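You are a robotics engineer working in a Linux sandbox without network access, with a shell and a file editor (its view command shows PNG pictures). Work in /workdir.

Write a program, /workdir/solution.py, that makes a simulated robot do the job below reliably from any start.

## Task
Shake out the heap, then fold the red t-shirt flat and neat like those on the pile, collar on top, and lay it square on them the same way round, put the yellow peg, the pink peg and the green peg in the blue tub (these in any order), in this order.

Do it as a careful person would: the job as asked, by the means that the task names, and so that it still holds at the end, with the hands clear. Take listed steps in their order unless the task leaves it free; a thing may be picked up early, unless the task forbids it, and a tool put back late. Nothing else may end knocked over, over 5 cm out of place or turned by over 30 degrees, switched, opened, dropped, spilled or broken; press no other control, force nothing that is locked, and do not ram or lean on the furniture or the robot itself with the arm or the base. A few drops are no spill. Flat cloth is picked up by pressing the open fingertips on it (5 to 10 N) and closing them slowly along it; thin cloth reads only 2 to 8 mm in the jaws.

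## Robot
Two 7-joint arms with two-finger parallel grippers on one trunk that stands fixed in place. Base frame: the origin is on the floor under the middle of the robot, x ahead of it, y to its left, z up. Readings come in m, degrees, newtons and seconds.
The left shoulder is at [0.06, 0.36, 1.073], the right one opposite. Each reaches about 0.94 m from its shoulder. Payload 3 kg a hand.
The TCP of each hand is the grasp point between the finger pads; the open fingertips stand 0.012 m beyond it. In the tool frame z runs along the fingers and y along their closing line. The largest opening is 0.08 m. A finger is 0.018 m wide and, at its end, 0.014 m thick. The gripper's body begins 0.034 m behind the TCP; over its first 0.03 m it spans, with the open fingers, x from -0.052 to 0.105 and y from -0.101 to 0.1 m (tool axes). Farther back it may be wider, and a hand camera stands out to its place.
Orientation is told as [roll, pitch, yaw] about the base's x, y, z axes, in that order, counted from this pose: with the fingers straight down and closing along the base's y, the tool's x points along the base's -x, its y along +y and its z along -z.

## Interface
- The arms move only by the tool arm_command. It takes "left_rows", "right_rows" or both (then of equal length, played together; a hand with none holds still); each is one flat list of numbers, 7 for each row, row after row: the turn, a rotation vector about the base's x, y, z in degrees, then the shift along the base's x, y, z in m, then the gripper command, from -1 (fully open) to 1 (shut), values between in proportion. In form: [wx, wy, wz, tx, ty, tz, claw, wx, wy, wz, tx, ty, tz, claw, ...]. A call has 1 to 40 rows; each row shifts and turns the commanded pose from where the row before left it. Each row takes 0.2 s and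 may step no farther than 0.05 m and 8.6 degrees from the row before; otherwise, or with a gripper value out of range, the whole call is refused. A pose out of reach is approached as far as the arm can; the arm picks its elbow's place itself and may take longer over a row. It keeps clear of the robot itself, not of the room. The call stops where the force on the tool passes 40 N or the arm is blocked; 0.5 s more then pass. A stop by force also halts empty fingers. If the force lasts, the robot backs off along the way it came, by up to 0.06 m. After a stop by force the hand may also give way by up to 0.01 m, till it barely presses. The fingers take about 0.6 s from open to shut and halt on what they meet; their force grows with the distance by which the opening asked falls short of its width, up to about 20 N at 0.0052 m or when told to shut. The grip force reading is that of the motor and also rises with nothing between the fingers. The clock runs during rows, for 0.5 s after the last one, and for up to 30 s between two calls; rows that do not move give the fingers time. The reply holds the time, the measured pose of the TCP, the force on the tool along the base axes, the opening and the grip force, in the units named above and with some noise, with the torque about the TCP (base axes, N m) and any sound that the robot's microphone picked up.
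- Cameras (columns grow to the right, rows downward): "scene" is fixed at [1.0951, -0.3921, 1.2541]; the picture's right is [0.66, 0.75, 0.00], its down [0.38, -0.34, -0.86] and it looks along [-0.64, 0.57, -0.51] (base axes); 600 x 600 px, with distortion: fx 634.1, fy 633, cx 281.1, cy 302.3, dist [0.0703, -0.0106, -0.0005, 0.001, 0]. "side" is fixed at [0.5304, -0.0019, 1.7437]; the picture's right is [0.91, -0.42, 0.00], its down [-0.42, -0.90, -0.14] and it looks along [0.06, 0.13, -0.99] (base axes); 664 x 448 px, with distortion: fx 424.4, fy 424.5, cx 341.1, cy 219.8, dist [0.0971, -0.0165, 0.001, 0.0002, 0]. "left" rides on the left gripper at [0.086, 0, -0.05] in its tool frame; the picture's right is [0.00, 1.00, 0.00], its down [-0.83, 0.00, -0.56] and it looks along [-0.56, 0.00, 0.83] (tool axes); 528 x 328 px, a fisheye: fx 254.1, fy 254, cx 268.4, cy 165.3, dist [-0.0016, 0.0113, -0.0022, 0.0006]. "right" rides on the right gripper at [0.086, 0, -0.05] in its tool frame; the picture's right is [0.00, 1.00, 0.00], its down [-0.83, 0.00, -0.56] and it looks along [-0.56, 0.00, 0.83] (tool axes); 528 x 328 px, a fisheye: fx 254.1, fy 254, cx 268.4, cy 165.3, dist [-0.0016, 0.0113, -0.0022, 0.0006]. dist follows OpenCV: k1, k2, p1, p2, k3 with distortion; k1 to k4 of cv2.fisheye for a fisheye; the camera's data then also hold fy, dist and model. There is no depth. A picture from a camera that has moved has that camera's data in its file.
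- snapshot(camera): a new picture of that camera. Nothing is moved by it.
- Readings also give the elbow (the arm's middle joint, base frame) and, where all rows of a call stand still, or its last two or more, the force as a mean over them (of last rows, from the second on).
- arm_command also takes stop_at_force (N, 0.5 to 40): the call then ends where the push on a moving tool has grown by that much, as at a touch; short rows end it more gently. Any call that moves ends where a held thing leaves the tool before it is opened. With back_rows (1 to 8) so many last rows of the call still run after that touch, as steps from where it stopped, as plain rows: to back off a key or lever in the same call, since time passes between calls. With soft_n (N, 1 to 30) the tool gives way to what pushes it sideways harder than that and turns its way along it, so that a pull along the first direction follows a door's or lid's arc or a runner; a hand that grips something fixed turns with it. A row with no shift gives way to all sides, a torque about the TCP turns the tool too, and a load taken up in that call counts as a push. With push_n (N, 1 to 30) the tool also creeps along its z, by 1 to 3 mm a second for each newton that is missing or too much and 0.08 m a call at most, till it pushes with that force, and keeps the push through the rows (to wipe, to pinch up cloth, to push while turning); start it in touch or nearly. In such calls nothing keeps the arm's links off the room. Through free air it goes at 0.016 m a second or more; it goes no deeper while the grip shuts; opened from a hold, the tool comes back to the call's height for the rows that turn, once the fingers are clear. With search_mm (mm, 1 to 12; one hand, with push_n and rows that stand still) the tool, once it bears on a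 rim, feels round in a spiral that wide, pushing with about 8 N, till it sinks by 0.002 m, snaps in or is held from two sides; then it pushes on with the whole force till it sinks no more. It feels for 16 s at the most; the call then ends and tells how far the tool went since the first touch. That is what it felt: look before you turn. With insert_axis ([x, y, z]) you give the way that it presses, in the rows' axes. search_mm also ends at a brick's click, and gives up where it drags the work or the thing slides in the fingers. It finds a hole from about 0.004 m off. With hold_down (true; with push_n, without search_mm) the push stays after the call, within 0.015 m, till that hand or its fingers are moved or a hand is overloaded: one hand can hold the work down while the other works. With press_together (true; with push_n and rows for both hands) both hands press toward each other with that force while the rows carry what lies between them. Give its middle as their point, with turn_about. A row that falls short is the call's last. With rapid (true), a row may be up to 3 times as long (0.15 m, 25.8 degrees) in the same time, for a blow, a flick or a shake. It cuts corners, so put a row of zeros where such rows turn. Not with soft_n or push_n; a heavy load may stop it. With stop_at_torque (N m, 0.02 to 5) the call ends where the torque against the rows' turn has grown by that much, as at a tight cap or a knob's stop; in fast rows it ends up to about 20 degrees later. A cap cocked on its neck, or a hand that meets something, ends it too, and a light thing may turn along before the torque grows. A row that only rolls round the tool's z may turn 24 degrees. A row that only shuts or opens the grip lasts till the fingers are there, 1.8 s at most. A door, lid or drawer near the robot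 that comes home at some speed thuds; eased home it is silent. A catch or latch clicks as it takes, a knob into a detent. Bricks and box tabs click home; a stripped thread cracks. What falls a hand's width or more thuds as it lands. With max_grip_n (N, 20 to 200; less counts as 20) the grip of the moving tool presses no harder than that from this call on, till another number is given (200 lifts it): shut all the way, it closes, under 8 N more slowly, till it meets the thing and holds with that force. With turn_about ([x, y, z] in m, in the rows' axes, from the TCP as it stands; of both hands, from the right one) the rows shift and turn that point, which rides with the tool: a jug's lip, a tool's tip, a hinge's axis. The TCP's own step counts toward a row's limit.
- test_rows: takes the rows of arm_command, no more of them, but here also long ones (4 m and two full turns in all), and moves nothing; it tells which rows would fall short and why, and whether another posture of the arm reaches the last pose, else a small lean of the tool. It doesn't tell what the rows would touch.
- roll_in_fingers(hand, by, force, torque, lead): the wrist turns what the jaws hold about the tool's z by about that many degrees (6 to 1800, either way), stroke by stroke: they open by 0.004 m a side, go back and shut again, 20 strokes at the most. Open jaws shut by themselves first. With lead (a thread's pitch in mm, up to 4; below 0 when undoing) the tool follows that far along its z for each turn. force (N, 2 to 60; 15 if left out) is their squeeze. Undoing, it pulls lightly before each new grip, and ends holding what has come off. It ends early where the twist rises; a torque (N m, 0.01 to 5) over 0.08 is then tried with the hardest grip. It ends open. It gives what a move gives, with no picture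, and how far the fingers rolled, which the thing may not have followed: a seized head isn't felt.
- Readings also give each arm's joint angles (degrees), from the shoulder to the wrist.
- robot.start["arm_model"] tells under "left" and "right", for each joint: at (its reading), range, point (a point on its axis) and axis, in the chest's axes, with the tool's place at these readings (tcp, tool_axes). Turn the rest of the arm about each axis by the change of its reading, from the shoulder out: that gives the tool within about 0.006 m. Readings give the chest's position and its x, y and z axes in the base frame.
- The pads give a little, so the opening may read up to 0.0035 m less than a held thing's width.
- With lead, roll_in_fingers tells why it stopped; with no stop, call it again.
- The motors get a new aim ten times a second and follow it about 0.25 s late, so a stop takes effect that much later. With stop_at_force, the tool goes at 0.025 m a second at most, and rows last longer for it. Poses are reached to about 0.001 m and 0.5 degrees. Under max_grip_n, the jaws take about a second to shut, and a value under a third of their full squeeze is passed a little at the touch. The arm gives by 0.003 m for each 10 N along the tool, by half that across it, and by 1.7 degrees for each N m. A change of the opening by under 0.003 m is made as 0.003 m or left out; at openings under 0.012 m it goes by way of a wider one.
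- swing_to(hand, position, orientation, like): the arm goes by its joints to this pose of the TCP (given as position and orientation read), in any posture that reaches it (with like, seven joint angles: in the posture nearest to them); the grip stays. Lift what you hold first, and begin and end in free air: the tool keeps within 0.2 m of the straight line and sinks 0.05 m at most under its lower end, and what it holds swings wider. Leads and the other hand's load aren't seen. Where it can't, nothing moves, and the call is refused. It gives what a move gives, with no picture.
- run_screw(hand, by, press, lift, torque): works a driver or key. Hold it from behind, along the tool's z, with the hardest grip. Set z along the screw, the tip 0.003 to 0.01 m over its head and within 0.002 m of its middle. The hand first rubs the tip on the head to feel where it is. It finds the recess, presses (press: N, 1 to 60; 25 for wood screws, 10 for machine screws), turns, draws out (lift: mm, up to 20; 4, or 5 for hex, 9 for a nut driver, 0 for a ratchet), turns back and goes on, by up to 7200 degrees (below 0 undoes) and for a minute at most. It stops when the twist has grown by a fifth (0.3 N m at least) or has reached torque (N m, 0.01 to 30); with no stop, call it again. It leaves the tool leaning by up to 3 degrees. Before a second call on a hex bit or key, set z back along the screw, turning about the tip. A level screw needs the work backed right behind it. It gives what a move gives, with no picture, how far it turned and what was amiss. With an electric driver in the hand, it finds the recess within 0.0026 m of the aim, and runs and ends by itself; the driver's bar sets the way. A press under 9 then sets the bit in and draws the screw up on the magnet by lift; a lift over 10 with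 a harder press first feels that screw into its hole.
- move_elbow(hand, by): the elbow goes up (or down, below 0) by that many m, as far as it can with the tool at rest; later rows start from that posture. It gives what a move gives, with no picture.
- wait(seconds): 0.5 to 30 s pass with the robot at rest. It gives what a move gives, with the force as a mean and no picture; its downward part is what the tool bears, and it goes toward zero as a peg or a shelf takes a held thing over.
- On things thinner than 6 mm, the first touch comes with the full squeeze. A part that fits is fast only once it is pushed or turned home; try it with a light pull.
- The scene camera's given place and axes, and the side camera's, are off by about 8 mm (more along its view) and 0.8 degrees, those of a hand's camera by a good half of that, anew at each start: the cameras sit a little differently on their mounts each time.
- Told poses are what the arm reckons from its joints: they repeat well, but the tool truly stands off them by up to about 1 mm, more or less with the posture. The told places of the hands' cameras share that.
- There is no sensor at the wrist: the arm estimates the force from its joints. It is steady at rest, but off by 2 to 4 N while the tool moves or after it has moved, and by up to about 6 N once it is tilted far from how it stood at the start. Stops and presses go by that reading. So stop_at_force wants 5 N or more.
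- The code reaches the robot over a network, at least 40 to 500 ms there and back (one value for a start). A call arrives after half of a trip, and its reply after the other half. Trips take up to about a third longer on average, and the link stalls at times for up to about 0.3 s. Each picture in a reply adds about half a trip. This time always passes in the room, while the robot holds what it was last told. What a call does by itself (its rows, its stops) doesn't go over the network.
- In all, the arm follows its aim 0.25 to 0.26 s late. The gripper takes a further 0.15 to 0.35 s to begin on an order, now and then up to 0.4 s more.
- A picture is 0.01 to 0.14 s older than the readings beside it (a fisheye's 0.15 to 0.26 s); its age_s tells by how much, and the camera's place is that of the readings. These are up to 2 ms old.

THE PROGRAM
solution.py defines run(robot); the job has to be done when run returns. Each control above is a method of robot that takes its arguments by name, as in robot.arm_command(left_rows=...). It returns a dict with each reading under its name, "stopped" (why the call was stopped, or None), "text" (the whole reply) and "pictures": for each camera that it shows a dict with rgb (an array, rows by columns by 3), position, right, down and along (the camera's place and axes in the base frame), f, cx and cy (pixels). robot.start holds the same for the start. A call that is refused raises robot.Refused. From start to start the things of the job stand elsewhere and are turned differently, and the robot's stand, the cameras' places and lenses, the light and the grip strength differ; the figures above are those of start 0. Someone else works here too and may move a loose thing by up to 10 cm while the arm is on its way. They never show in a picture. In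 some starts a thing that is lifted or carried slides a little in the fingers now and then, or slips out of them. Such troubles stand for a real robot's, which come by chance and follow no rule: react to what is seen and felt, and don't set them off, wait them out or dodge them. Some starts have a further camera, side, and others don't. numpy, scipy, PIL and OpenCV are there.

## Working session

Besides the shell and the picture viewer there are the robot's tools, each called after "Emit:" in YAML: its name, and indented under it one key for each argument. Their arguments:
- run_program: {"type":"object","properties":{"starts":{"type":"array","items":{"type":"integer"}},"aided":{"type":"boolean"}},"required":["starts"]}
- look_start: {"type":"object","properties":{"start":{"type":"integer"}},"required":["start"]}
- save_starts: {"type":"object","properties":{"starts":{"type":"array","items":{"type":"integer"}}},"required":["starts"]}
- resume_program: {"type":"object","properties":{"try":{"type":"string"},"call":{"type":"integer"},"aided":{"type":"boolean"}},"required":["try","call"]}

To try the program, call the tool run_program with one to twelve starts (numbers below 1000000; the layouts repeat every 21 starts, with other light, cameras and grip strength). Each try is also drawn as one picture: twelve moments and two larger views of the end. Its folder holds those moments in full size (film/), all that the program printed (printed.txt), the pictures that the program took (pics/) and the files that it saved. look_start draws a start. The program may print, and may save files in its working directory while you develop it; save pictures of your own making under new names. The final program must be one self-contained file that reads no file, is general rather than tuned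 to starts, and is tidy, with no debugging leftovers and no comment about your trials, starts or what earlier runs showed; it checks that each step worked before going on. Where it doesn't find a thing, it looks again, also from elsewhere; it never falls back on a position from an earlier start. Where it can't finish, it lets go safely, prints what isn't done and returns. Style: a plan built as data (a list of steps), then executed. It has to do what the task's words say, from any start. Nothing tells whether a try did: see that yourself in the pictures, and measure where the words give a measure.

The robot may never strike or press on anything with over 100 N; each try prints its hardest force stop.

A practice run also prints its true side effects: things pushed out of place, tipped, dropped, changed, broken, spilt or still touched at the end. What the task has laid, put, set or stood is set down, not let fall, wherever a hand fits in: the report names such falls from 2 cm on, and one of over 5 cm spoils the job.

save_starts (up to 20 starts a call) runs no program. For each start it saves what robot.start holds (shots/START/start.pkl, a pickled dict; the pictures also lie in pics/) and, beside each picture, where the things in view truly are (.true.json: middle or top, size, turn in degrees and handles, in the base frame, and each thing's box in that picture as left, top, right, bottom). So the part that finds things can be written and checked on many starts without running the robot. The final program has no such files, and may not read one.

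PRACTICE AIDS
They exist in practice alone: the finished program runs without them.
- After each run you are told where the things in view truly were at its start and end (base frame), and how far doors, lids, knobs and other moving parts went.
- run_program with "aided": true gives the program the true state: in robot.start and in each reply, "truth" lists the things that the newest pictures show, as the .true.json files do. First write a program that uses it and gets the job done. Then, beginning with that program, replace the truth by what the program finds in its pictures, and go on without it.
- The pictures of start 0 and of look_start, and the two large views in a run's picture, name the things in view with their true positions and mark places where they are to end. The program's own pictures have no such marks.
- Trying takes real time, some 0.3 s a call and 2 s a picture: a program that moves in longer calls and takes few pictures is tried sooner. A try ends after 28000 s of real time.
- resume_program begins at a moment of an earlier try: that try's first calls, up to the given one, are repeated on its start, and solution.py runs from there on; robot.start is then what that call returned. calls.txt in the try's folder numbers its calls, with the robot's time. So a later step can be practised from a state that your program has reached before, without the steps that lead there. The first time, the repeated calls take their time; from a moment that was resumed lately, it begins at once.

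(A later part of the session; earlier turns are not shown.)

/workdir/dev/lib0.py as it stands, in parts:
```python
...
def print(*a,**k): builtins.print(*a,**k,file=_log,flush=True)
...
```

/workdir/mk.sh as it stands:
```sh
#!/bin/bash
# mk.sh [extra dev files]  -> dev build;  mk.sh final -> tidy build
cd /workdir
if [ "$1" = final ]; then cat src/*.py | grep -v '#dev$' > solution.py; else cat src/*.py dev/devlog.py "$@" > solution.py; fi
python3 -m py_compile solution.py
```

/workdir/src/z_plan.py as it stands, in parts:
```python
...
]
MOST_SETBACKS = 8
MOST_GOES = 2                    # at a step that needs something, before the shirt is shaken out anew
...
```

```bash
cd /workdir; cat src/e_station.py; sed -n 1,260p src/f_cloth.py
```

```text
# ------------------------------------------------------------------- station

EDGE_ROUNDING = 0.007            # the flat top begins this far behind the edge that is seen
USUAL_TABLE_TOP = 0.74           # good enough to look by, until the top has been felt
BASKET_HEIGHT, TUB_HEIGHT, PILE_HEIGHT, STACK_HEIGHT = 0.09, 0.05, 0.042, 0.075
TUB_SIZE, PILE_SIZE = np.array([0.14, 0.12]), np.array([0.229, 0.189])
CAMERA_IN_TOOL = np.array([0.086, 0.0, -0.05])


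class Station:
    """The robot at its table: what it has seen there, and how it keeps clear of it."""

    def __init__(self, robot):
        self.robot, self.arms = robot, Arms(robot)
        self.top = USUAL_TABLE_TOP
        self.edge = None
        self.mounts = {}             # hand: the error of its camera's mount
        self.lane = None             # right and left bound of the free stretch round the heap
        self.things = {}             # name: (map, height)
        self.heights = np.zeros(MAP_XY.shape[:2], np.float32)
        self.views = []              # those of the last look,
        self.shirt = None            # and the map of the shirt in them
        self.holds = {}              # hand: its yaw when the cloth that it holds runs along y to the other hand
        self.pile = self.home = None  # where the pile is, and where it belongs
        self.under_shirt = None      # the pile's place less the shirt's, once that lies on it

    @property
    def mid(self):
        return float(np.mean(self.lane))

    # -- looking

    def view(self, camera):
        picture = remounted(self.robot.snapshot(camera=camera)["pictures"][camera], self.mounts.get(camera, np.zeros(6)))
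        in_the_way = [self.arms.balls(h, self.arms.pose(h)) for h in HANDS if h != camera]
        return View(picture, self.arms.frame, np.vstack(in_the_way))

    def lookout(self, hand):
        return self.arms.leaning(hand, (self.edge + 0.16, self.mid + 0.2 * SIDE[hand]), self.top + 0.43, -90 * SIDE[hand])

    def aside(self, hand):
        return pose((self.edge + 0.03, self.mid + 0.36 * SIDE[hand]), self.top + 0.38, -60 * SIDE[hand])

    def look(self, hands=HANDS):
        """Look at the lane from its sides."""
        self.arms.move({h: self.lookout(h) for h in hands}, speed=0.24, gaps=dict.fromkeys(hands, FULL_GAP), rest=1)
        self.views = [self.view(h) for h in hands]
        self.shirt = shirt_map(self.views, self.top + 0.006)
        dump('look', self, self.shirt)  #dev

    def look_over(self, hand, xy, yaw, height=0.36):
        """Look down on a place with one hand."""
        p = self.arms.leaning(hand, np.asarray(xy) - 0.3 * height * towards(yaw), self.top + height, yaw)
        self.arms.move({hand: p}, rest=1)
        self.views = [self.view(hand)]
        dump('over', self)  #dev
        return self.views

    # -- keeping clear

    def chart(self, name, mask, height):
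        self.things[name] = mask, height
        self.heights = self.heights_without()

    def unchart(self, name):
        self.things.pop(name, None)
        self.heights = self.heights_without()

    def heights_without(self, *left_out):
        return np.max([grown(m, 0.012) * np.float32(h) for name, (m, h) in self.things.items() if name not in left_out], axis=0)

    def free(self, xy):
        """Whether these places are on the bare table."""
        return (sample(self.heights, xy) == 0) & (np.asarray(xy)[..., 0] > self.edge + 0.012)

    def clears(self, p, heights=None):
        """Whether the hand's body is above the table and the things on it at these poses."""
        under = p[..., None, :3] + UNDERSIDE @ np.swapaxes(tool_axes(p), -1, -2)
        return (under[..., 2] > self.top + sample(self.heights if heights is None else heights, under) + 0.004).all(axis=-1)

    def leaves_room(self, hand, p):
        """Whether the hand can come down to this pose with the other arm where it is."""
        other = {OTHER[hand]: self.arms.pose(OTHER[hand])}
        return all(self.arms.room_between({hand: shifted(p, dz=dz), **other}) > 0.03 for dz in (0.0, 0.07, 0.14))

    def grasp_poses(self, hand, xy, z, axis, slack, most_roll):
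        """Poses, best first with their costs, that close across the axis give or take slack degrees."""
        off, flip, pitch, roll = np.array(list(itertools.product(
            range(-slack, slack + 1, 15), (0, 180), (0, -10, 10, -18, 18, -24), range(-most_roll, most_roll + 1, 4)))).T
        yaw = self.arms.unwound(hand, xy, axis + off + flip)
        poses = pose(np.broadcast_to(xy, (len(yaw), 2)), z, yaw, towards(yaw) * pitch[:, None] + towards(yaw + 90) * roll[:, None])
        costs = abs(off) / 45 + abs(pitch) / 20 + (roll / 5) ** 2 + abs(yaw + 60 * SIDE[hand]) / 120
        best = {}
        for i in sorted(np.flatnonzero(self.arms.reaches(hand, poses) & self.clears(poses)), key=costs.__getitem__):
            best.setdefault(yaw[i], (costs[i], poses[i]))
        return list(best.values())

    # -- survey

    def find_table(self):
        """Find the table's edge, which sets the frame, and the heap; look from other places if either is missing."""
        arms = self.arms
        for x, y, height in ((0.42, 0.22, 0.46), (0.36, 0.3, 0.52), (0.5, 0.28, 0.5)):
            arms.frame = 0.0
            arms.move({h: pose((x, y * SIDE[h]), self.top + height, 0.0) for h in HANDS},
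                      gaps=dict.fromkeys(HANDS, FULL_GAP), rest=1)
            self.views = [self.view(h) for h in HANDS]
            dump('first', self)  #dev
            line = near_edge(self.views, self.top)
            if line is None:
                continue
            arms.frame, self.edge = line[0], line[1] + EDGE_ROUNDING
            heap = shirt_map([View(view.picture, arms.frame) for view in self.views], self.top + 0.02)
            if area(heap) < 0.005:
                heap = shirt_map([self.view("scene")], self.top + 0.03)
            if area(heap) >= 0.005:
                return middle(heap)
        raise Trouble("the table with the red t-shirt is not to be seen")

    def calibrate(self, y):
        """Turn each hand about its camera, beside the heap at y, to learn how that camera sits on its mount."""
        self.mounts, views = {}, {h: [] for h in HANDS}
        for turned, roll in ((-10, 0), (45, 28), (45, -28), (100, 0)):
            poses = {}
            for hand in HANDS:
                yaw = -turned * SIDE[hand]
                p = pose((self.edge, y + 0.4 * SIDE[hand]), self.top + 0.48, yaw, roll * towards(yaw + 90 * SIDE[hand]))
                poses[hand] = shifted(p, *-tool_axes(p) @ CAMERA_IN_TOOL)
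            self.arms.move(poses, rest=1)
            for hand in HANDS:
                views[hand].append(self.view(hand))
        for hand in HANDS:
            near = np.linalg.norm(MAP_XY - views[hand][0].position[:2], axis=2) < 0.62
            error = mount_error(views[hand], self.top + 0.03, near & (MAP_XY[..., 0] > self.edge + 0.03))
            if error is None:
                print(f"The {hand} camera is taken to sit as told: its views did not match.")
            else:
                self.mounts[hand] = error

    def find_lane(self):
        """Chart what stands to either side of the shirt, as the hand above that side sees its top."""
        self.arms.move({h: pose((self.edge + 0.03, self.mid + 0.27 * SIDE[h]), self.top + 0.44, 0.0) for h in HANDS},
                       gaps=dict.fromkeys(HANDS, FULL_GAP), rest=1)
        self.views = [self.view(h) for h in HANDS]
        self.shirt = shirt_map(self.views, self.top + 0.006)
        if area(self.shirt) < 0.005:
            raise Trouble("the red t-shirt is not to be seen")
        self.chart_sides(*self.views)
        dump('lane', self, self.shirt)  #dev
        note('LANE', self.lane, self.lane[1] - self.lane[0])  #dev

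    def chart_sides(self, left, right):
        on_table = (MAP_XY[..., 0] > self.edge + 0.02) & (MAP_XY[..., 0] < self.edge + 0.5)
        pale = common_part([right], self.top + BASKET_HEIGHT, pale_pixels)
        low = common_part([left], self.top + 0.045, lambda view: view.colour("green") | view.colour("blue"))
        found = {"basket": (ndimage.binary_fill_holes(closed(pale & on_table & (MAP_XY[..., 1] < self.mid), 0.03)), BASKET_HEIGHT + 0.008, 0.02),
                 "low things": (closed(low & on_table, 0.006), TUB_HEIGHT, 0.015)}
        covered = grown(self.shirt, 0.03) & (self.heights > 0)
        self.things = {name: (mask & covered, height) for name, (mask, height) in self.things.items()}
        for name, (mask, height, least) in found.items():
            self.chart(name, opened(mask, least) | self.things.get(name, [False])[0], height)
        taken = MAP_Y[np.any([mask[MAP_X < self.edge + 0.36] for mask, _ in self.things.values()], axis=(0, 1))]
        self.lane = np.array([taken[taken < self.mid].max(initial=self.mid - 0.3),
                              taken[taken > self.mid].min(initial=self.mid + 0.3)])

    def feel_top(self):
        arms = self.arms
        places = MAP_XY[~grown(self.shirt | (self.heights > 0), 0.11) & (MAP_XY[..., 0] > self.edge + 0.03)]
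        xy = places[np.linalg.norm(places - (self.edge, self.mid - 0.1), axis=1).argmin()]
        p = arms.leaning("right", xy, self.top + TIP + 0.025, 90.0)
        arms.move({"right": [shifted(p, dz=0.12), p]}, gaps={"right": 0.02})
        if arms.feel("right", shifted(p, dz=-0.06), speed=0.009) < 0.003:
            raise Trouble("the table's top was not felt")
        self.top = arms.pose("right")[2] - TIP
        note('TOP', self.top)  #dev
        arms.move({"right": shifted(p, dz=0.12)})


def survey(station):
    y = station.find_table()[1]
    note('TABLE', station.arms.frame, station.edge, y)  #dev
    for hand in HANDS:
        if not station.arms.reaches(hand, pose((station.edge + 0.12, y + 0.05 * SIDE[hand]), station.top + TIP, -90 * SIDE[hand])):
            raise Hopeless(f"the table stands too far from the {hand} arm to fold with both hands")
    station.calibrate(y)
    station.lane = station.find_table()[1] + np.array([-0.3, 0.3])
    station.find_lane()
    station.feel_top()


# -------------------------------------------------------------- holding cloth

LEAST_CLOTH = 0.0016             # the jaws read more than this while they hold cloth
CLAMP_SPAN = 0.095               # between the hands when both pinch the same fold


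def holds_cloth(station, hand):
    return station.arms.gap[hand] == 0 and station.arms.opening(hand) > LEAST_CLOTH


def check_holds(station, hands):
    for hand in hands:
        if not holds_cloth(station, hand):
            raise Trouble(f"the {hand} hand has no cloth")


def pinch(station, poses, gap, push=7):
    """Press the open fingertips on the cloth and close them along it."""
    arms = station.arms
    arms.move({h: [shifted(p, dz=0.12), shifted(p, dz=0.03), shifted(p, dz=0.012)] for h, p in poses.items()},
              speed=(0.24, 0.2, 0.06), gaps=dict.fromkeys(poses, gap))
    arms.move(poses, speed=0.012, stop_at_force=6)
    if arms.jaws(dict.fromkeys(poses, 0.0), wait_rows=4, push_n=push):
        arms.jaws(dict.fromkeys(poses, 0.0))


def pinch_ends(station, grasps, gap, push=7):
    """Pinch at each hand's pose, and farther in after a miss; the heading beside it is that in which the cloth runs."""
    missed = list(grasps)
    for deeper in (0.0, 0.008, 0.016):
        pinch(station, {h: shifted(grasps[h][0], *deeper * towards(grasps[h][1])) for h in missed}, gap, push + 150 * deeper)
        missed = [h for h in missed if not holds_cloth(station, h)]
        if not missed:
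            break
        release(station, missed)
    check_holds(station, grasps)
    station.holds.update({h: p[3] + wrap(-inward - 90 * SIDE[h]) for h, (p, inward) in grasps.items()})


def cloth_grasps(station, hand, xy, axis, gap, slack):
    """Costs and poses, best first, that pinch across the axis with both fingertips on the bare table's cloth."""
    return [(cost, p) for cost, p in station.grasp_poses(hand, xy, station.top + TIP, axis, slack, 8)
            if station.free(xy + np.outer((-1, 1), towards(p[3] + 90)) * (gap / 2 + 0.004)).all()]


def end_grasp(station, hand, score, gap=0.06, inward=None):
    """The grasp at the shirt's end that scores highest of those that the hand can get at, or None."""
    usable = largest(station.shirt & station.free(MAP_XY))
    ends = outline(usable) if usable.any() else []
    while len(ends):
        end = ends[score(ends).argmax()]
        into = heading(middle(usable & (np.linalg.norm(MAP_XY - end, axis=2) < 0.05)) - end)
        runs = into if inward is None else inward
        for _, p in cloth_grasps(station, hand, end + 0.022 * towards(into), runs, gap, 90):
            if station.leaves_room(hand, p):
                return p, runs
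        ends = ends[np.linalg.norm(ends - end, axis=1) > 0.02]
    return None


def take(station, hand, score, gap=0.06, inward=None):
    grasp = end_grasp(station, hand, score, gap, inward)
    if grasp is None:
        raise Trouble(f"the {hand} hand can't get at the shirt")
    note('TAKE', hand, *grasp)  #dev
    pinch_ends(station, {hand: grasp}, gap)


def nearness(place):
    return lambda ends: -np.linalg.norm(ends - place, axis=1)


def release(station, hands):
    arms = station.arms
    arms.jaws({h: max(arms.gap[h], 0.04) for h in hands})
    arms.move({h: shifted(arms.pose(h), dz=0.1 * (arms.pose(h)[2] < station.top + 0.25)) for h in hands}, speed=0.15)


def holding(station, hand, xy, height, facing=0.0, margin=0.0):
    """The pose in which a hand holds its end of the cloth over this place, clear of what stands there."""
    arms = station.arms
    yaw = arms.yaw_within_range(hand, xy, station.holds[hand] + facing)
    height = max(height, sample(station.heights, xy + margin * towards(np.arange(0, 360, 45))).max() + 0.03)
    for rise, tilt in itertools.product((0.0, 0.015, 0.03, 0.06), (0, 10, 20, 30)):
        p = arms.leaning(hand, xy, station.top + height + rise, yaw,
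                         least=np.clip(50 * (height - 0.2), 0, 25), besides=-tilt * towards(yaw))
        if station.clears(p):
            break
    return p


def abreast(station, centre, width, height, facing=0.0, margin=0.0):
    """Both hands with the cloth between them, on a line at right angles to the heading facing."""
    return {h: holding(station, h, centre + towards(facing + 90 * SIDE[h]) * width / 2, height, facing, margin) for h in HANDS}


def astride(station, centre, facing, height, roll=0.0, most_lean=70.0):
    """Both hands close together on one fold, splayed so that the arms have room; None if they can't be."""
    arms, options = station.arms, {h: [] for h in HANDS}
    for hand, splay in itertools.product(HANDS, range(4, 27, 2)):
        outward = towards(facing + 90 * SIDE[hand])
        p = arms.leaning(hand, centre + outward * CLAMP_SPAN / 2, station.top + height, facing - 90 * SIDE[hand],
                         least=roll, besides=-outward * splay, out=facing)
        lean = p[4:] @ towards(facing)
        if lean < most_lean + 0.1 and arms.reaches(hand, p) and station.clears(p):
            options[hand].append(((splay - 16) ** 2 / 20 + lean / 2, p))
    best, least = None, np.inf
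    for (cost, left), (more, right) in sorted(itertools.product(*options.values()), key=lambda o: o[0][0] + o[1][0]):
        if cost + more < least:
            room = arms.room_between({"left": left, "right": right})
            if room > -0.003 and cost + more + 300 * max(0.008 - room, 0) < least:
                best, least = {"left": left, "right": right}, cost + more + 300 * max(0.008 - room, 0)
    return best


def carry(station, pairs, speed):
    """Move both hands, which hold the cloth, through these pairs of poses."""
    if None in pairs:
        raise Trouble("the hands can't go there together")
    station.arms.move({h: [pair[h] for pair in pairs] for h in HANDS}, speed=speed)
    check_holds(station, HANDS)


def hang(station, drop, slack):
    """Lift the cloth, which then hangs down by drop, draw it taut and shake it; returns the hands' distance."""
    arms, centre, height = station.arms, np.array([station.edge + 0.12, station.mid]), drop + 0.13
    width = max(np.linalg.norm(arms.pose("left")[:3] - arms.pose("right")[:3]) - 0.02, 0.26)
    carry(station, [{h: shifted(arms.pose(h), dz=0.08) for h in HANDS}, abreast(station, centre, width, height)], 0.2)
    arms.move({h: shifted(arms.pose(h), dy=SIDE[h] * (0.62 - width) / 2) for h in HANDS}, speed=0.025, stop_at_force=5)
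    width = arms.pose("left")[1] - arms.pose("right")[1] - slack
    carry(station, [abreast(station, centre, width, height)], 0.1)
    arms.shake(HANDS, strokes=2, depth=0.085)
    note('HANG', width, _spy[0].own())  #dev
    return width


def let_go(station):
    """Lay down whatever the hands hold, well on the table, and lift them clear."""
    arms, place = station.arms, np.array([station.edge + 0.17, station.mid])
    holders = [h for h in HANDS if holds_cloth(station, h)]
    for hand in set(HANDS) - set(holders):
        with contextlib.suppress(Trouble):
            release(station, [hand])
            arms.move({hand: station.aside(hand)})
    with contextlib.suppress(Trouble):
        if len(holders) == 1:
            arms.move({h: [shifted(arms.pose(h), dz=0.1), holding(station, h, place, 0.58), holding(station, h, place, 0.09)]
                       for h in holders}, speed=0.18)
        elif holders:
            way = np.append(place, station.top + 0.11) - (arms.pose("left") + arms.pose("right"))[:3] / 2
            arms.move({h: [shifted(arms.pose(h), *way[:2], max(way[2], 0.0)), shifted(arms.pose(h), *way)] for h in holders}, speed=0.15)
    for hand in holders:
        with contextlib.suppress(Trouble):
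            release(station, [hand])


def snagged(station, hand):
    """Whether cloth hangs on a fingertip of this hand, which is wide open."""
    view, p = station.view(hand), station.arms.pose(hand)
    tips = view.pixel(p[:3] + np.outer((-1, 1), tool_axes(p)[:, 1]) * (FULL_GAP / 2 + 0.002)).astype(int)
    return any(np.mean(view.chroma[v - 6:v + 7, u - 6:u + 7, 0] > 0.4) > 0.3 for u, v in tips)


def free_hands(station):
    """Let go; and where the shirt has caught on a finger, set it down on the table and shake the finger out of it."""
    arms, place = station.arms, np.array([station.edge + 0.17, station.mid])
    let_go(station)
    arms.move({h: station.aside(h) for h in HANDS}, gaps=dict.fromkeys(HANDS, FULL_GAP), rest=3)
    for hand in HANDS:
        for yaw in (-90, -30, -150):
            if not snagged(station, hand):
                break
            note('SNAG', hand)  #dev
            arms.move({hand: [arms.leaning(hand, place, station.top + height, yaw * SIDE[hand]) for height in (0.55, 0.2)]},
                      gaps={hand: 0.03})
            arms.shake([hand])
            arms.move({hand: station.aside(hand)}, gaps={hand: FULL_GAP}, rest=3)


# ------------------------------------------------------ shaking out, spreading

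SLANT, BACK_SLANT = 8, 20        # the hands' line is turned so far as they lay the shirt away from or towards the robot
SHOULDER_LINE = ((0.06, 0.136), (0.052, 0.118), (0.044, 0.1))    # where a shoulder may be pinched, best first
DIAGONAL = 38                    # between the shirt's middle line and that from a cuff to the hem's other corner


def print_on(station, level=0.004):
    """The map of the print on the shirt's chest, as far as it shows."""
    return common_part(station.views, station.top + level, lambda view: view.colour("yellow")) & grown(station.shirt, 0.02)


def trail(station, hand):
    """Shake the shirt from one hand and draw it out over the table; the other hand takes its far end."""
    arms, other = station.arms, OTHER[hand]

    def over(x, y, height):
        return holding(station, hand, (station.edge + x, station.mid + SIDE[hand] * y), height)

    def farthest(ends):
        return -SIDE[hand] * ends[:, 1]

    for _ in range(3):
        arms.move({hand: [shifted(arms.pose(hand), dz=0.12), over(0.14, -0.1, 0.62)], other: [station.aside(other)] * 2})
        check_holds(station, [hand])
        arms.shake([hand])
        arms.move({hand: [over(0.14, -0.13, 0.52), over(0.12, 0.2, 0.18), over(0.11, 0.27, 0.16)]}, speed=0.2)
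        check_holds(station, [hand])
        station.look([other])
        if end_grasp(station, other, farthest):
            return take(station, other, farthest)
        put_down(station, hand)
        arms.move({other: station.aside(other)})
        station.look([hand])
        take(station, hand, farthest)
    raise Trouble("the shirt does not hang long enough for both hands")


def put_down(station, hand):
    low = holding(station, hand, (station.edge + 0.12, station.mid + SIDE[hand] * 0.17), 0.06)
    if station.leaves_room(hand, low):
        station.arms.move({hand: low})
    release(station, [hand])


def lay_across(station, free):
    """Lay the shirt down from the two ends held; the hand named lets go over the bare table, and looks."""
    width, side = hang(station, 0.33, slack=0.03), SIDE[free]
    y = station.mid + side * np.clip(np.ptp(station.lane) / 2 - 0.055 - (width - 0.06) / 2, -0.05, 0.0)
    way = ((0.02, 0.02, 0.32, 0.0), (0.08, 0.02, 0.24, 0.0), (0.28, 0.0, 0.12, 0.02), (0.31, 0.0, 0.08, 0.06))
    carry(station, [abreast(station, np.array([station.edge + x, y - side * aside]), width - less, height, side * SLANT, 0.02)
                    for x, aside, height, less in way], 0.16)
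    release(station, [free])
    station.look([free])


def open_hem(station):
    """The lie of the hem's right corner, if the shirt lies open from its cuffs; or None."""
    if area(station.shirt) < 0.08:
        return None
    lie = Lie.of(station.shirt, 180, 36)
    return lie.part("hem", -1, least=0.75) and lie.part("hem", 1, least=0.75)


def near_sleeve(station):
    """The nearer hand and the lie of the near sleeve, if the shirt lies open from a cuff and the hem; or None."""
    if area(station.shirt) < 0.06:
        return None
    lies = {h: Lie.of(station.shirt, SIDE[h] * DIAGONAL, 28) for h in HANDS}
    hand = max(HANDS, key=lambda h: lies[h].agreement())
    sleeve = lies[hand].part("sleeve", SIDE[hand], least=0.74)
    return sleeve and (hand, sleeve)


def outwardness(hand):
    return lambda ends: ends @ towards(63 * SIDE[hand])


def hem_corner(hem):
```

```bash
cd /workdir; sed -i 's/^MOST_SETBACKS = 8/MOST_SETBACKS = 5/' src/z_plan.py; ./mk.sh final; python3 - <<'E'
import ast,re,collections
src=open('solution.py').read()
t=ast.parse(src)
names=collections.Counter(re.findall(r'[A-Za-z_][A-Za-z_0-9]*',src))
defs=set()
for n in ast.walk(t):
    if isinstance(n,(ast.FunctionDef,ast.ClassDef)): defs.add(n.name)
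    if isinstance(n,ast.Name) and isinstance(n.ctx,ast.Store): defs.add(n.id)
    if isinstance(n,ast.Attribute) and isinstance(n.ctx,ast.Store): defs.add(n.attr)
    if isinstance(n,ast.arg): defs.add(n.arg)
    if isinstance(n,ast.alias): defs.add(n.asname or n.name)
print('once:',[d for d in defs if names[d]<2])
print('dev:',re.findall(r'.*\b(?:note|dump|shot|_spy|Spy|truth)\b.*',src))
for f in ast.walk(t):
    if isinstance(f,ast.FunctionDef):
        st={n.id for n in ast.walk(f) if isinstance(n,ast.Name) and isinstance(n.ctx,ast.Store)}|{a.arg for a in f.args.args}
        ld={n.id for n in ast.walk(f) if isinstance(n,ast.Name) and isinstance(n.ctx,ast.Load)}
        u=st-ld-{'_','self','cls'}
        if u: print(f.name,u)
print(len(src.splitlines()), max(map(len,src.splitlines())))
E
python3 -m pyflakes solution.py 2>&1 | head; sed -n 260,525p src/f_cloth.py
```

```text
once: ['run']
dev: []
1771 145
python3.13: No module named pyflakes
def hem_corner(hem):
    return nearness(hem.place(LENGTH + 0.03, HALF_WIDTH + 0.03))


def gets_tip(station, hand, score):
    """Whether the hand can get at the very end that scores highest."""
    grasp = end_grasp(station, hand, score, 0.05)
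    note('END', hand, grasp and score(outline(station.shirt)).max() - score(grasp[0][None, :2])[0])  #dev
    return grasp and score(grasp[0][None, :2])[0] > score(outline(station.shirt)).max() - 0.045


def has_end(station, hand):
    return holds_cloth(station, hand) or gets_tip(station, hand, outwardness(hand))


def keep_end(station, hand):
    """See to it that this hand alone holds the shirt, by the end on its side."""
    if not holds_cloth(station, hand):
        take(station, hand, outwardness(hand), 0.05)
        station.arms.move({hand: holding(station, hand, station.arms.pose(hand)[:2], 0.06)}, speed=0.12)
    if holds_cloth(station, OTHER[hand]):
        release(station, [OTHER[hand]])


def shake_out(station):
    """Hang the shirt from one far end after another, till it hangs open from its cuffs."""
    clear_lane(station)
    centre, free = middle(station.shirt), "left"
    station.arms.move({"left": station.aside("left")})
    take(station, "right", lambda ends: -nearness(centre)(ends) - 2 * np.maximum(ends[:, 0] - station.edge - 0.26, 0))
    trail(station, "right")
    put_down(station, "right")
    trail(station, "left")
    for _ in range(8):
        lay_across(station, free)
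        hem = open_hem(station)
        if hem and has_end(station, "left") and (free == "right" or gets_tip(station, "right", hem_corner(hem))):
            return
        hand, sleeve = not hem and near_sleeve(station) or (None, None)
        if sleeve and has_end(station, OTHER[hand]):
            keep_end(station, OTHER[hand])
            take(station, hand, nearness(sleeve.place(CUFF[0], (CUFF[1] + 0.02) * SIDE[hand])), 0.05, sleeve.down - 90 * SIDE[hand])
        else:
            release(station, [OTHER[free]])
            station.arms.move({"right": station.aside("right")})
            take(station, "left", lambda ends: -ends[:, 0])
            trail(station, "left")
        free = "right" if sleeve else "left"
    raise Trouble("the shirt does not hang open")


def bare_shoulder(station):
    """Change from the right cuff to the hem, and lay the shirt towards the robot: its free shoulder then lies on top."""
    hem = open_hem(station)
    keep_end(station, "left")
    take(station, "right", hem_corner(hem), 0.04, hem.down + 180 + DIAGONAL)
    width = hang(station, 0.33, slack=0.03)
    left = max(station.lane[1] - 0.02, station.arms.shoulder("left")[1] - 0.255)
    end = np.array([station.edge + 0.025, left - 0.47 * width])
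    carry(station, [abreast(station, end + d * towards(BACK_SLANT), width - less, height, BACK_SLANT) for d, height, less in
                    ((0.29, 0.4, 0.0), (0.29, 0.32, 0.0), (0.22, 0.23, 0.0), (0.04, 0.09, 0.01), (0.0, 0.04, 0.02))], 0.16)
    release(station, ["left"])
    station.look(["left"])


def far_shoulder(station):
    """The lie of the far shoulder, if it lies smooth and the right hand has the hem; or None."""
    if area(station.shirt) < 0.05 or not holds_cloth(station, "right"):
        return None
    lie = Lie.of(station.shirt, BACK_SLANT - 90 - DIAGONAL, 24)
    return lie.part("sleeve", 1) and lie.part("shoulder", 1)


def lay_by_side(station, shoulder, side):
    """With a corner of the hem in the right hand, take the shoulder of that side too, and lay the shirt away from the robot."""
    grasp = next((p for down, out in SHOULDER_LINE
                  for _, p in cloth_grasps(station, "left", shoulder.place(down, out * side), shoulder.down, 0.04, 90)
                  if station.leaves_room("left", p)), None)
    if grasp is None:
        raise Trouble("the left hand can't get at the shoulder")
    note('TAKE shoulder', grasp)  #dev
    pinch_ends(station, {"left": (grasp, shoulder.down)}, 0.04)
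    width, room = hang(station, 0.39, slack=0.012), signed_distance(station.heights > 0)
    if width < 0.29:
        raise Trouble("the shirt hangs twisted")

    def roominess(y):
        lie = Lie(None, (station.edge + 0.225, y), -90)
        collar, hem = sample(room, lie.place((0.035, LENGTH - 0.018), (-STRIP_WIDTH / 2,) * 2))
        return min(collar, hem - 0.015, sample(room, lie.place(*PATTERN.T)).min() + 0.04, 0.055) + 0.05 * y

    y = max(station.mid + np.arange(0.15, 0.3, 0.005), key=roominess) - (LENGTH - 0.016) + width / 2
    note('LAY', y, width, station.lane)  #dev
    carry(station, [abreast(station, np.array([station.edge + x, y]), width, height)
                    for x, height in ((-0.04, 0.46), (-0.04, 0.39), (0.13, 0.25), (0.295, 0.085), (0.345, 0.03))], 0.16)
    release(station, HANDS)
    station.look()


def spread(station):
    lay_by_side(station, far_shoulder(station), 1)


def near_side(station):
    """The lies of the near shoulder and of the hem (or None), if that sleeve is smooth and the collar to the left; or None."""
    if area(station.shirt) < 0.06:
        return None
    lie = Lie.of(station.shirt, -90, 28)
    sleeve = lie.part("sleeve", -1)
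    return (lie.part("shoulder", -1) or sleeve, lie.part("hem", -1)) if sleeve and abs(sleeve.down + 90) < 35 else None


def face_up(station):
    """Turn the shirt over by its near side, till it lies smooth with its chest up."""
    for _ in range(3):
        lies = near_side(station)
        if lies is None or fold_line(station):
            return
        shoulder, hem = lies
        take(station, "right", nearness((hem or shoulder).place(LENGTH + 0.1, -HALF_WIDTH - 0.1)), 0.04, shoulder.down + 180)
        lay_by_side(station, shoulder, -1)


# ------------------------------------------------------------------- folding

PRINT_DOWN = 0.15                # the print's middle, under the collar
STRIP_WIDTH, STRIP_SKEW = 0.174, 25.0
STRIP_TAPER = 0.014              # it is made narrower at the collar, where it widens again as it hangs
STRIP_SIZE = np.array([0.435, STRIP_WIDTH + 0.004])
TOP_HALF = 0.234                 # from the collar to the fold across the chest
# The hands' way as they lay a packet down: how far beyond its middle, and how high.
PACKET_WAY = ((0.125, 0.27), (0.125, 0.23), (0.015, 0.131), (-0.02, 0.091), (-0.05, 0.06), (-0.065, 0.045), (-0.08, 0.03))


def fold_line(station):
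    """The hands' grasps at the ends of the near fold line, if the shirt lies smooth with its chest up; or None."""
    chest, grasps = print_on(station), {}
    shoulder, hem = area(chest) > 0.001 and near_side(station) or (None, None)
    if hem is None:
        return None
    ends = shoulder.place(0.015, (STRIP_TAPER - STRIP_WIDTH) / 2), hem.place(LENGTH, -STRIP_WIDTH / 2)
    line = ends[1] - ends[0]
    print_at = (middle(chest) - ends[0]) @ turn(heading(line))[:2, :2]
    note('FLAT', area(chest), np.linalg.norm(line), heading(line), print_at)  #dev
    if not 0.385 < np.linalg.norm(line) < 0.43 or (np.abs(print_at - (0.128, 0.073)) > (0.02, 0.028)).any():
        return None
    for hand, end, inward in zip(HANDS, ends, heading(line) + np.array([0, 180])):
        options = [(cost + 80 * depth, p) for depth in (0.02, 0.03, 0.04)
                   for cost, p in cloth_grasps(station, hand, end + depth * towards(inward), inward, 0.045, 15)]
        if not options:
            return None
        grasps[hand] = min(options, key=lambda option: option[0])[1], inward
    return grasps


def strip_place(station):
    """The middle of a skewed strip that lies clear of things, and that both hands can pinch across."""
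    room = signed_distance(station.heights > 0)
    places = [np.array([station.edge + x, station.mid + y, 90 - STRIP_SKEW]) for x in (0.17, 0.185) for y in np.arange(-0.05, 0.051, 0.01)]
    for at in sorted(places, key=lambda at: 0.05 * np.hypot(at[0] - station.edge, at[1] - station.mid)
                     - min(sample(room, rim_points(at, STRIP_SIZE)).min(), 0.012)):
        if astride(station, at[:2] + (0.008, 0.0), at[2], TIP + 0.006, most_lean=0):
            return at[:2]
    raise Trouble("there is no place for the folded shirt")


def fold_sides(station):
    """Lift the shirt along one fold line, so that this side falls under, and lay it down over the other."""
    grasps, centre, facing = fold_line(station), strip_place(station), -STRIP_SKEW
    note('FOLD', grasps, centre)  #dev
    pinch_ends(station, grasps, 0.045, push=9)
    width = hang(station, 0.34, slack=0.012)
    onward = -towards(facing)
    crease, rest = centre - onward * (STRIP_WIDTH / 2 + 0.002), STRIP_WIDTH - 0.007
    way = ((0.18, 0.42), (0.16, 0.34), (0.0, rest + 0.015), (-0.03, rest + 0.01), (0.01, rest - 0.005),
           (rest / 2 - 0.01, rest / 2 + 0.02), (rest - 0.03, 0.045), (rest - 0.01, 0.03))
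    pairs = [abreast(station, crease + onward * d, width, height, facing) for d, height in way]
    for pair, (d, height) in zip(pairs, way):
        pair["left"][:3] -= STRIP_TAPER * np.append(onward * (np.clip(d / rest, 0, 1) - 0.5), min(height / rest, 1))
    carry(station, pairs, [0.2] + [0.12] * 7)
    release(station, HANDS)
    station.look()


def folded_shape(station, level, about, print_at):
    """Middle, heading (near about) and size of the shirt, if it fills a rectangle with the print so far from its middle."""
    shirt, chest = shirt_map(station.views, station.top + level), print_on(station, level)
    if area(chest) < 0.0015 or area(shirt) < 0.02:
        return None
    centre, angle, size = rectangle(shirt, about)
    off = (middle(chest) - centre) @ turn(angle)[:2, :2] - (print_at, 0.0)
    note('SHAPE', centre, angle, size, 'fill', round(area(shirt) / size.prod(), 3), 'print', off, round(area(chest), 4))  #dev
    return (centre, angle, size) if area(shirt) / size.prod() > 0.82 and (np.abs(off) < (0.035, 0.021)).all() else None


def strip_shape(station):
    shape = folded_shape(station, 0.01, 90 - STRIP_SKEW, STRIP_SIZE[0] / 2 - PRINT_DOWN)
    return shape if shape and (np.abs(shape[2] - STRIP_SIZE) < (0.035, 0.022)).all() else None


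def sticking_out(station, level, centre, angle, size):
    """How far anything stands out from the packet's sides or its fold."""
    shirt, out, along = shirt_map(station.views, station.top + level), np.arange(0.04, 0.15, 0.001), np.linspace(-0.45, 0.45, 31)
    edges = [0.001 * sample(shirt, centre + out[:, None, None] * towards(angle + side)
                            + length * along[:, None] * towards(angle + side + 90)).sum(axis=0)
             for side, length in ((90, size[0]), (180, size[1]), (270, size[0]))]
    note('OUT', np.max(edges, axis=1) - np.median(edges, axis=1))  #dev
    return (np.max(edges, axis=1) - np.median(edges, axis=1)).max()


def packet_shape(station, level, about, leeway=0.0):
    """Middle, heading and size of the shirt, if it lies folded as neatly as the task asks, give or take the leeway."""
    shape = folded_shape(station, level + 0.018, about, -0.02)
    neat = (shape and (np.abs(shape[2] - PILE_SIZE) < 0.025 + leeway / 2).all()
            and sticking_out(station, level + 0.018, *shape) < 0.015 + leeway)
    return shape if neat else None


def packet_way(station, centre, facing, level=0.0):
    """The pairs of poses that lay a packet down with its middle here and its collar to the heading facing."""
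    return [astride(station, centre + d * towards(facing), facing, level + height) for d, height in PACKET_WAY]


def fold_grasp(station, fold, facing, level, roll):
    return astride(station, fold, facing, level + TIP + 0.006, roll, most_lean=roll + 2.5)


def lift_packet(station, fold, facing, level, gap, roll, goal):
    """Pinch the shirt with both hands across this place, lift it so that it hangs doubled, and bring it to a goal."""
    arms = station.arms
    poses = next(filter(None, (fold_grasp(station, fold + aside * towards(facing + 90), facing, level, roll)
                               for aside in (0.0, 0.007, -0.007, 0.014, -0.014))), None)
    if poses is None:
        raise Trouble("both hands can't get at the fold")
    note('ASTRIDE', poses, arms.room_between(poses))  #dev
    arms.move({h: shifted(p, *(0.03 * towards(facing + 90 * SIDE[h]) - (0.04, 0.0)), 0.2) for h, p in poses.items()},
              gaps=dict.fromkeys(HANDS, gap))
    pinch(station, poses, gap, push=11)
    check_holds(station, HANDS)
    clear = np.array([max(fold[0], station.edge + 0.16), fold[1]])
    turning = [astride(station, clear + (goal[0] - clear) * k ** 2, facing + (goal[1] - facing) * min(1.5 * k, 1), goal[2])
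               for k in (0.0, 0.22, 0.44, 0.67)]
    carry(station, [{h: shifted(p, dz=0.1) for h, p in poses.items()}, *turning], 0.12)
    shot(station, 'hang')  #dev


def lay_packet(station, way):
    carry(station, way, [0.12] + [0.1] * (len(way) - 1))
    release(station, HANDS)


def fold_in_half(station):
    """Lift the strip across its middle, and lay it down at the near right with the collar half on top."""
    centre, collar, size = strip_shape(station)
    first = max(min(station.lane[1] - 0.125, 0.11) - 0.235, station.lane[0] + 0.115)
    for y in np.arange(first, station.mid + 0.01, 0.01):
        place = np.array([station.edge + 0.138, y])
        way = packet_way(station, place, 0.0)
        if None not in way and fold_grasp(station, place - (0.088, 0.018), 0.0, 0.0, 4.0):
            break
    else:
        raise Trouble("there is no room to lay it down")
    note('PACKET PLACE', place)  #dev
    lift_packet(station, centre + towards(collar) * (size[0] / 2 - TOP_HALF), collar, 0.0, 0.07, 0.0, (place + (0.1, 0.0), 0.0, 0.295))
    lay_packet(station, way)
    station.look()
```

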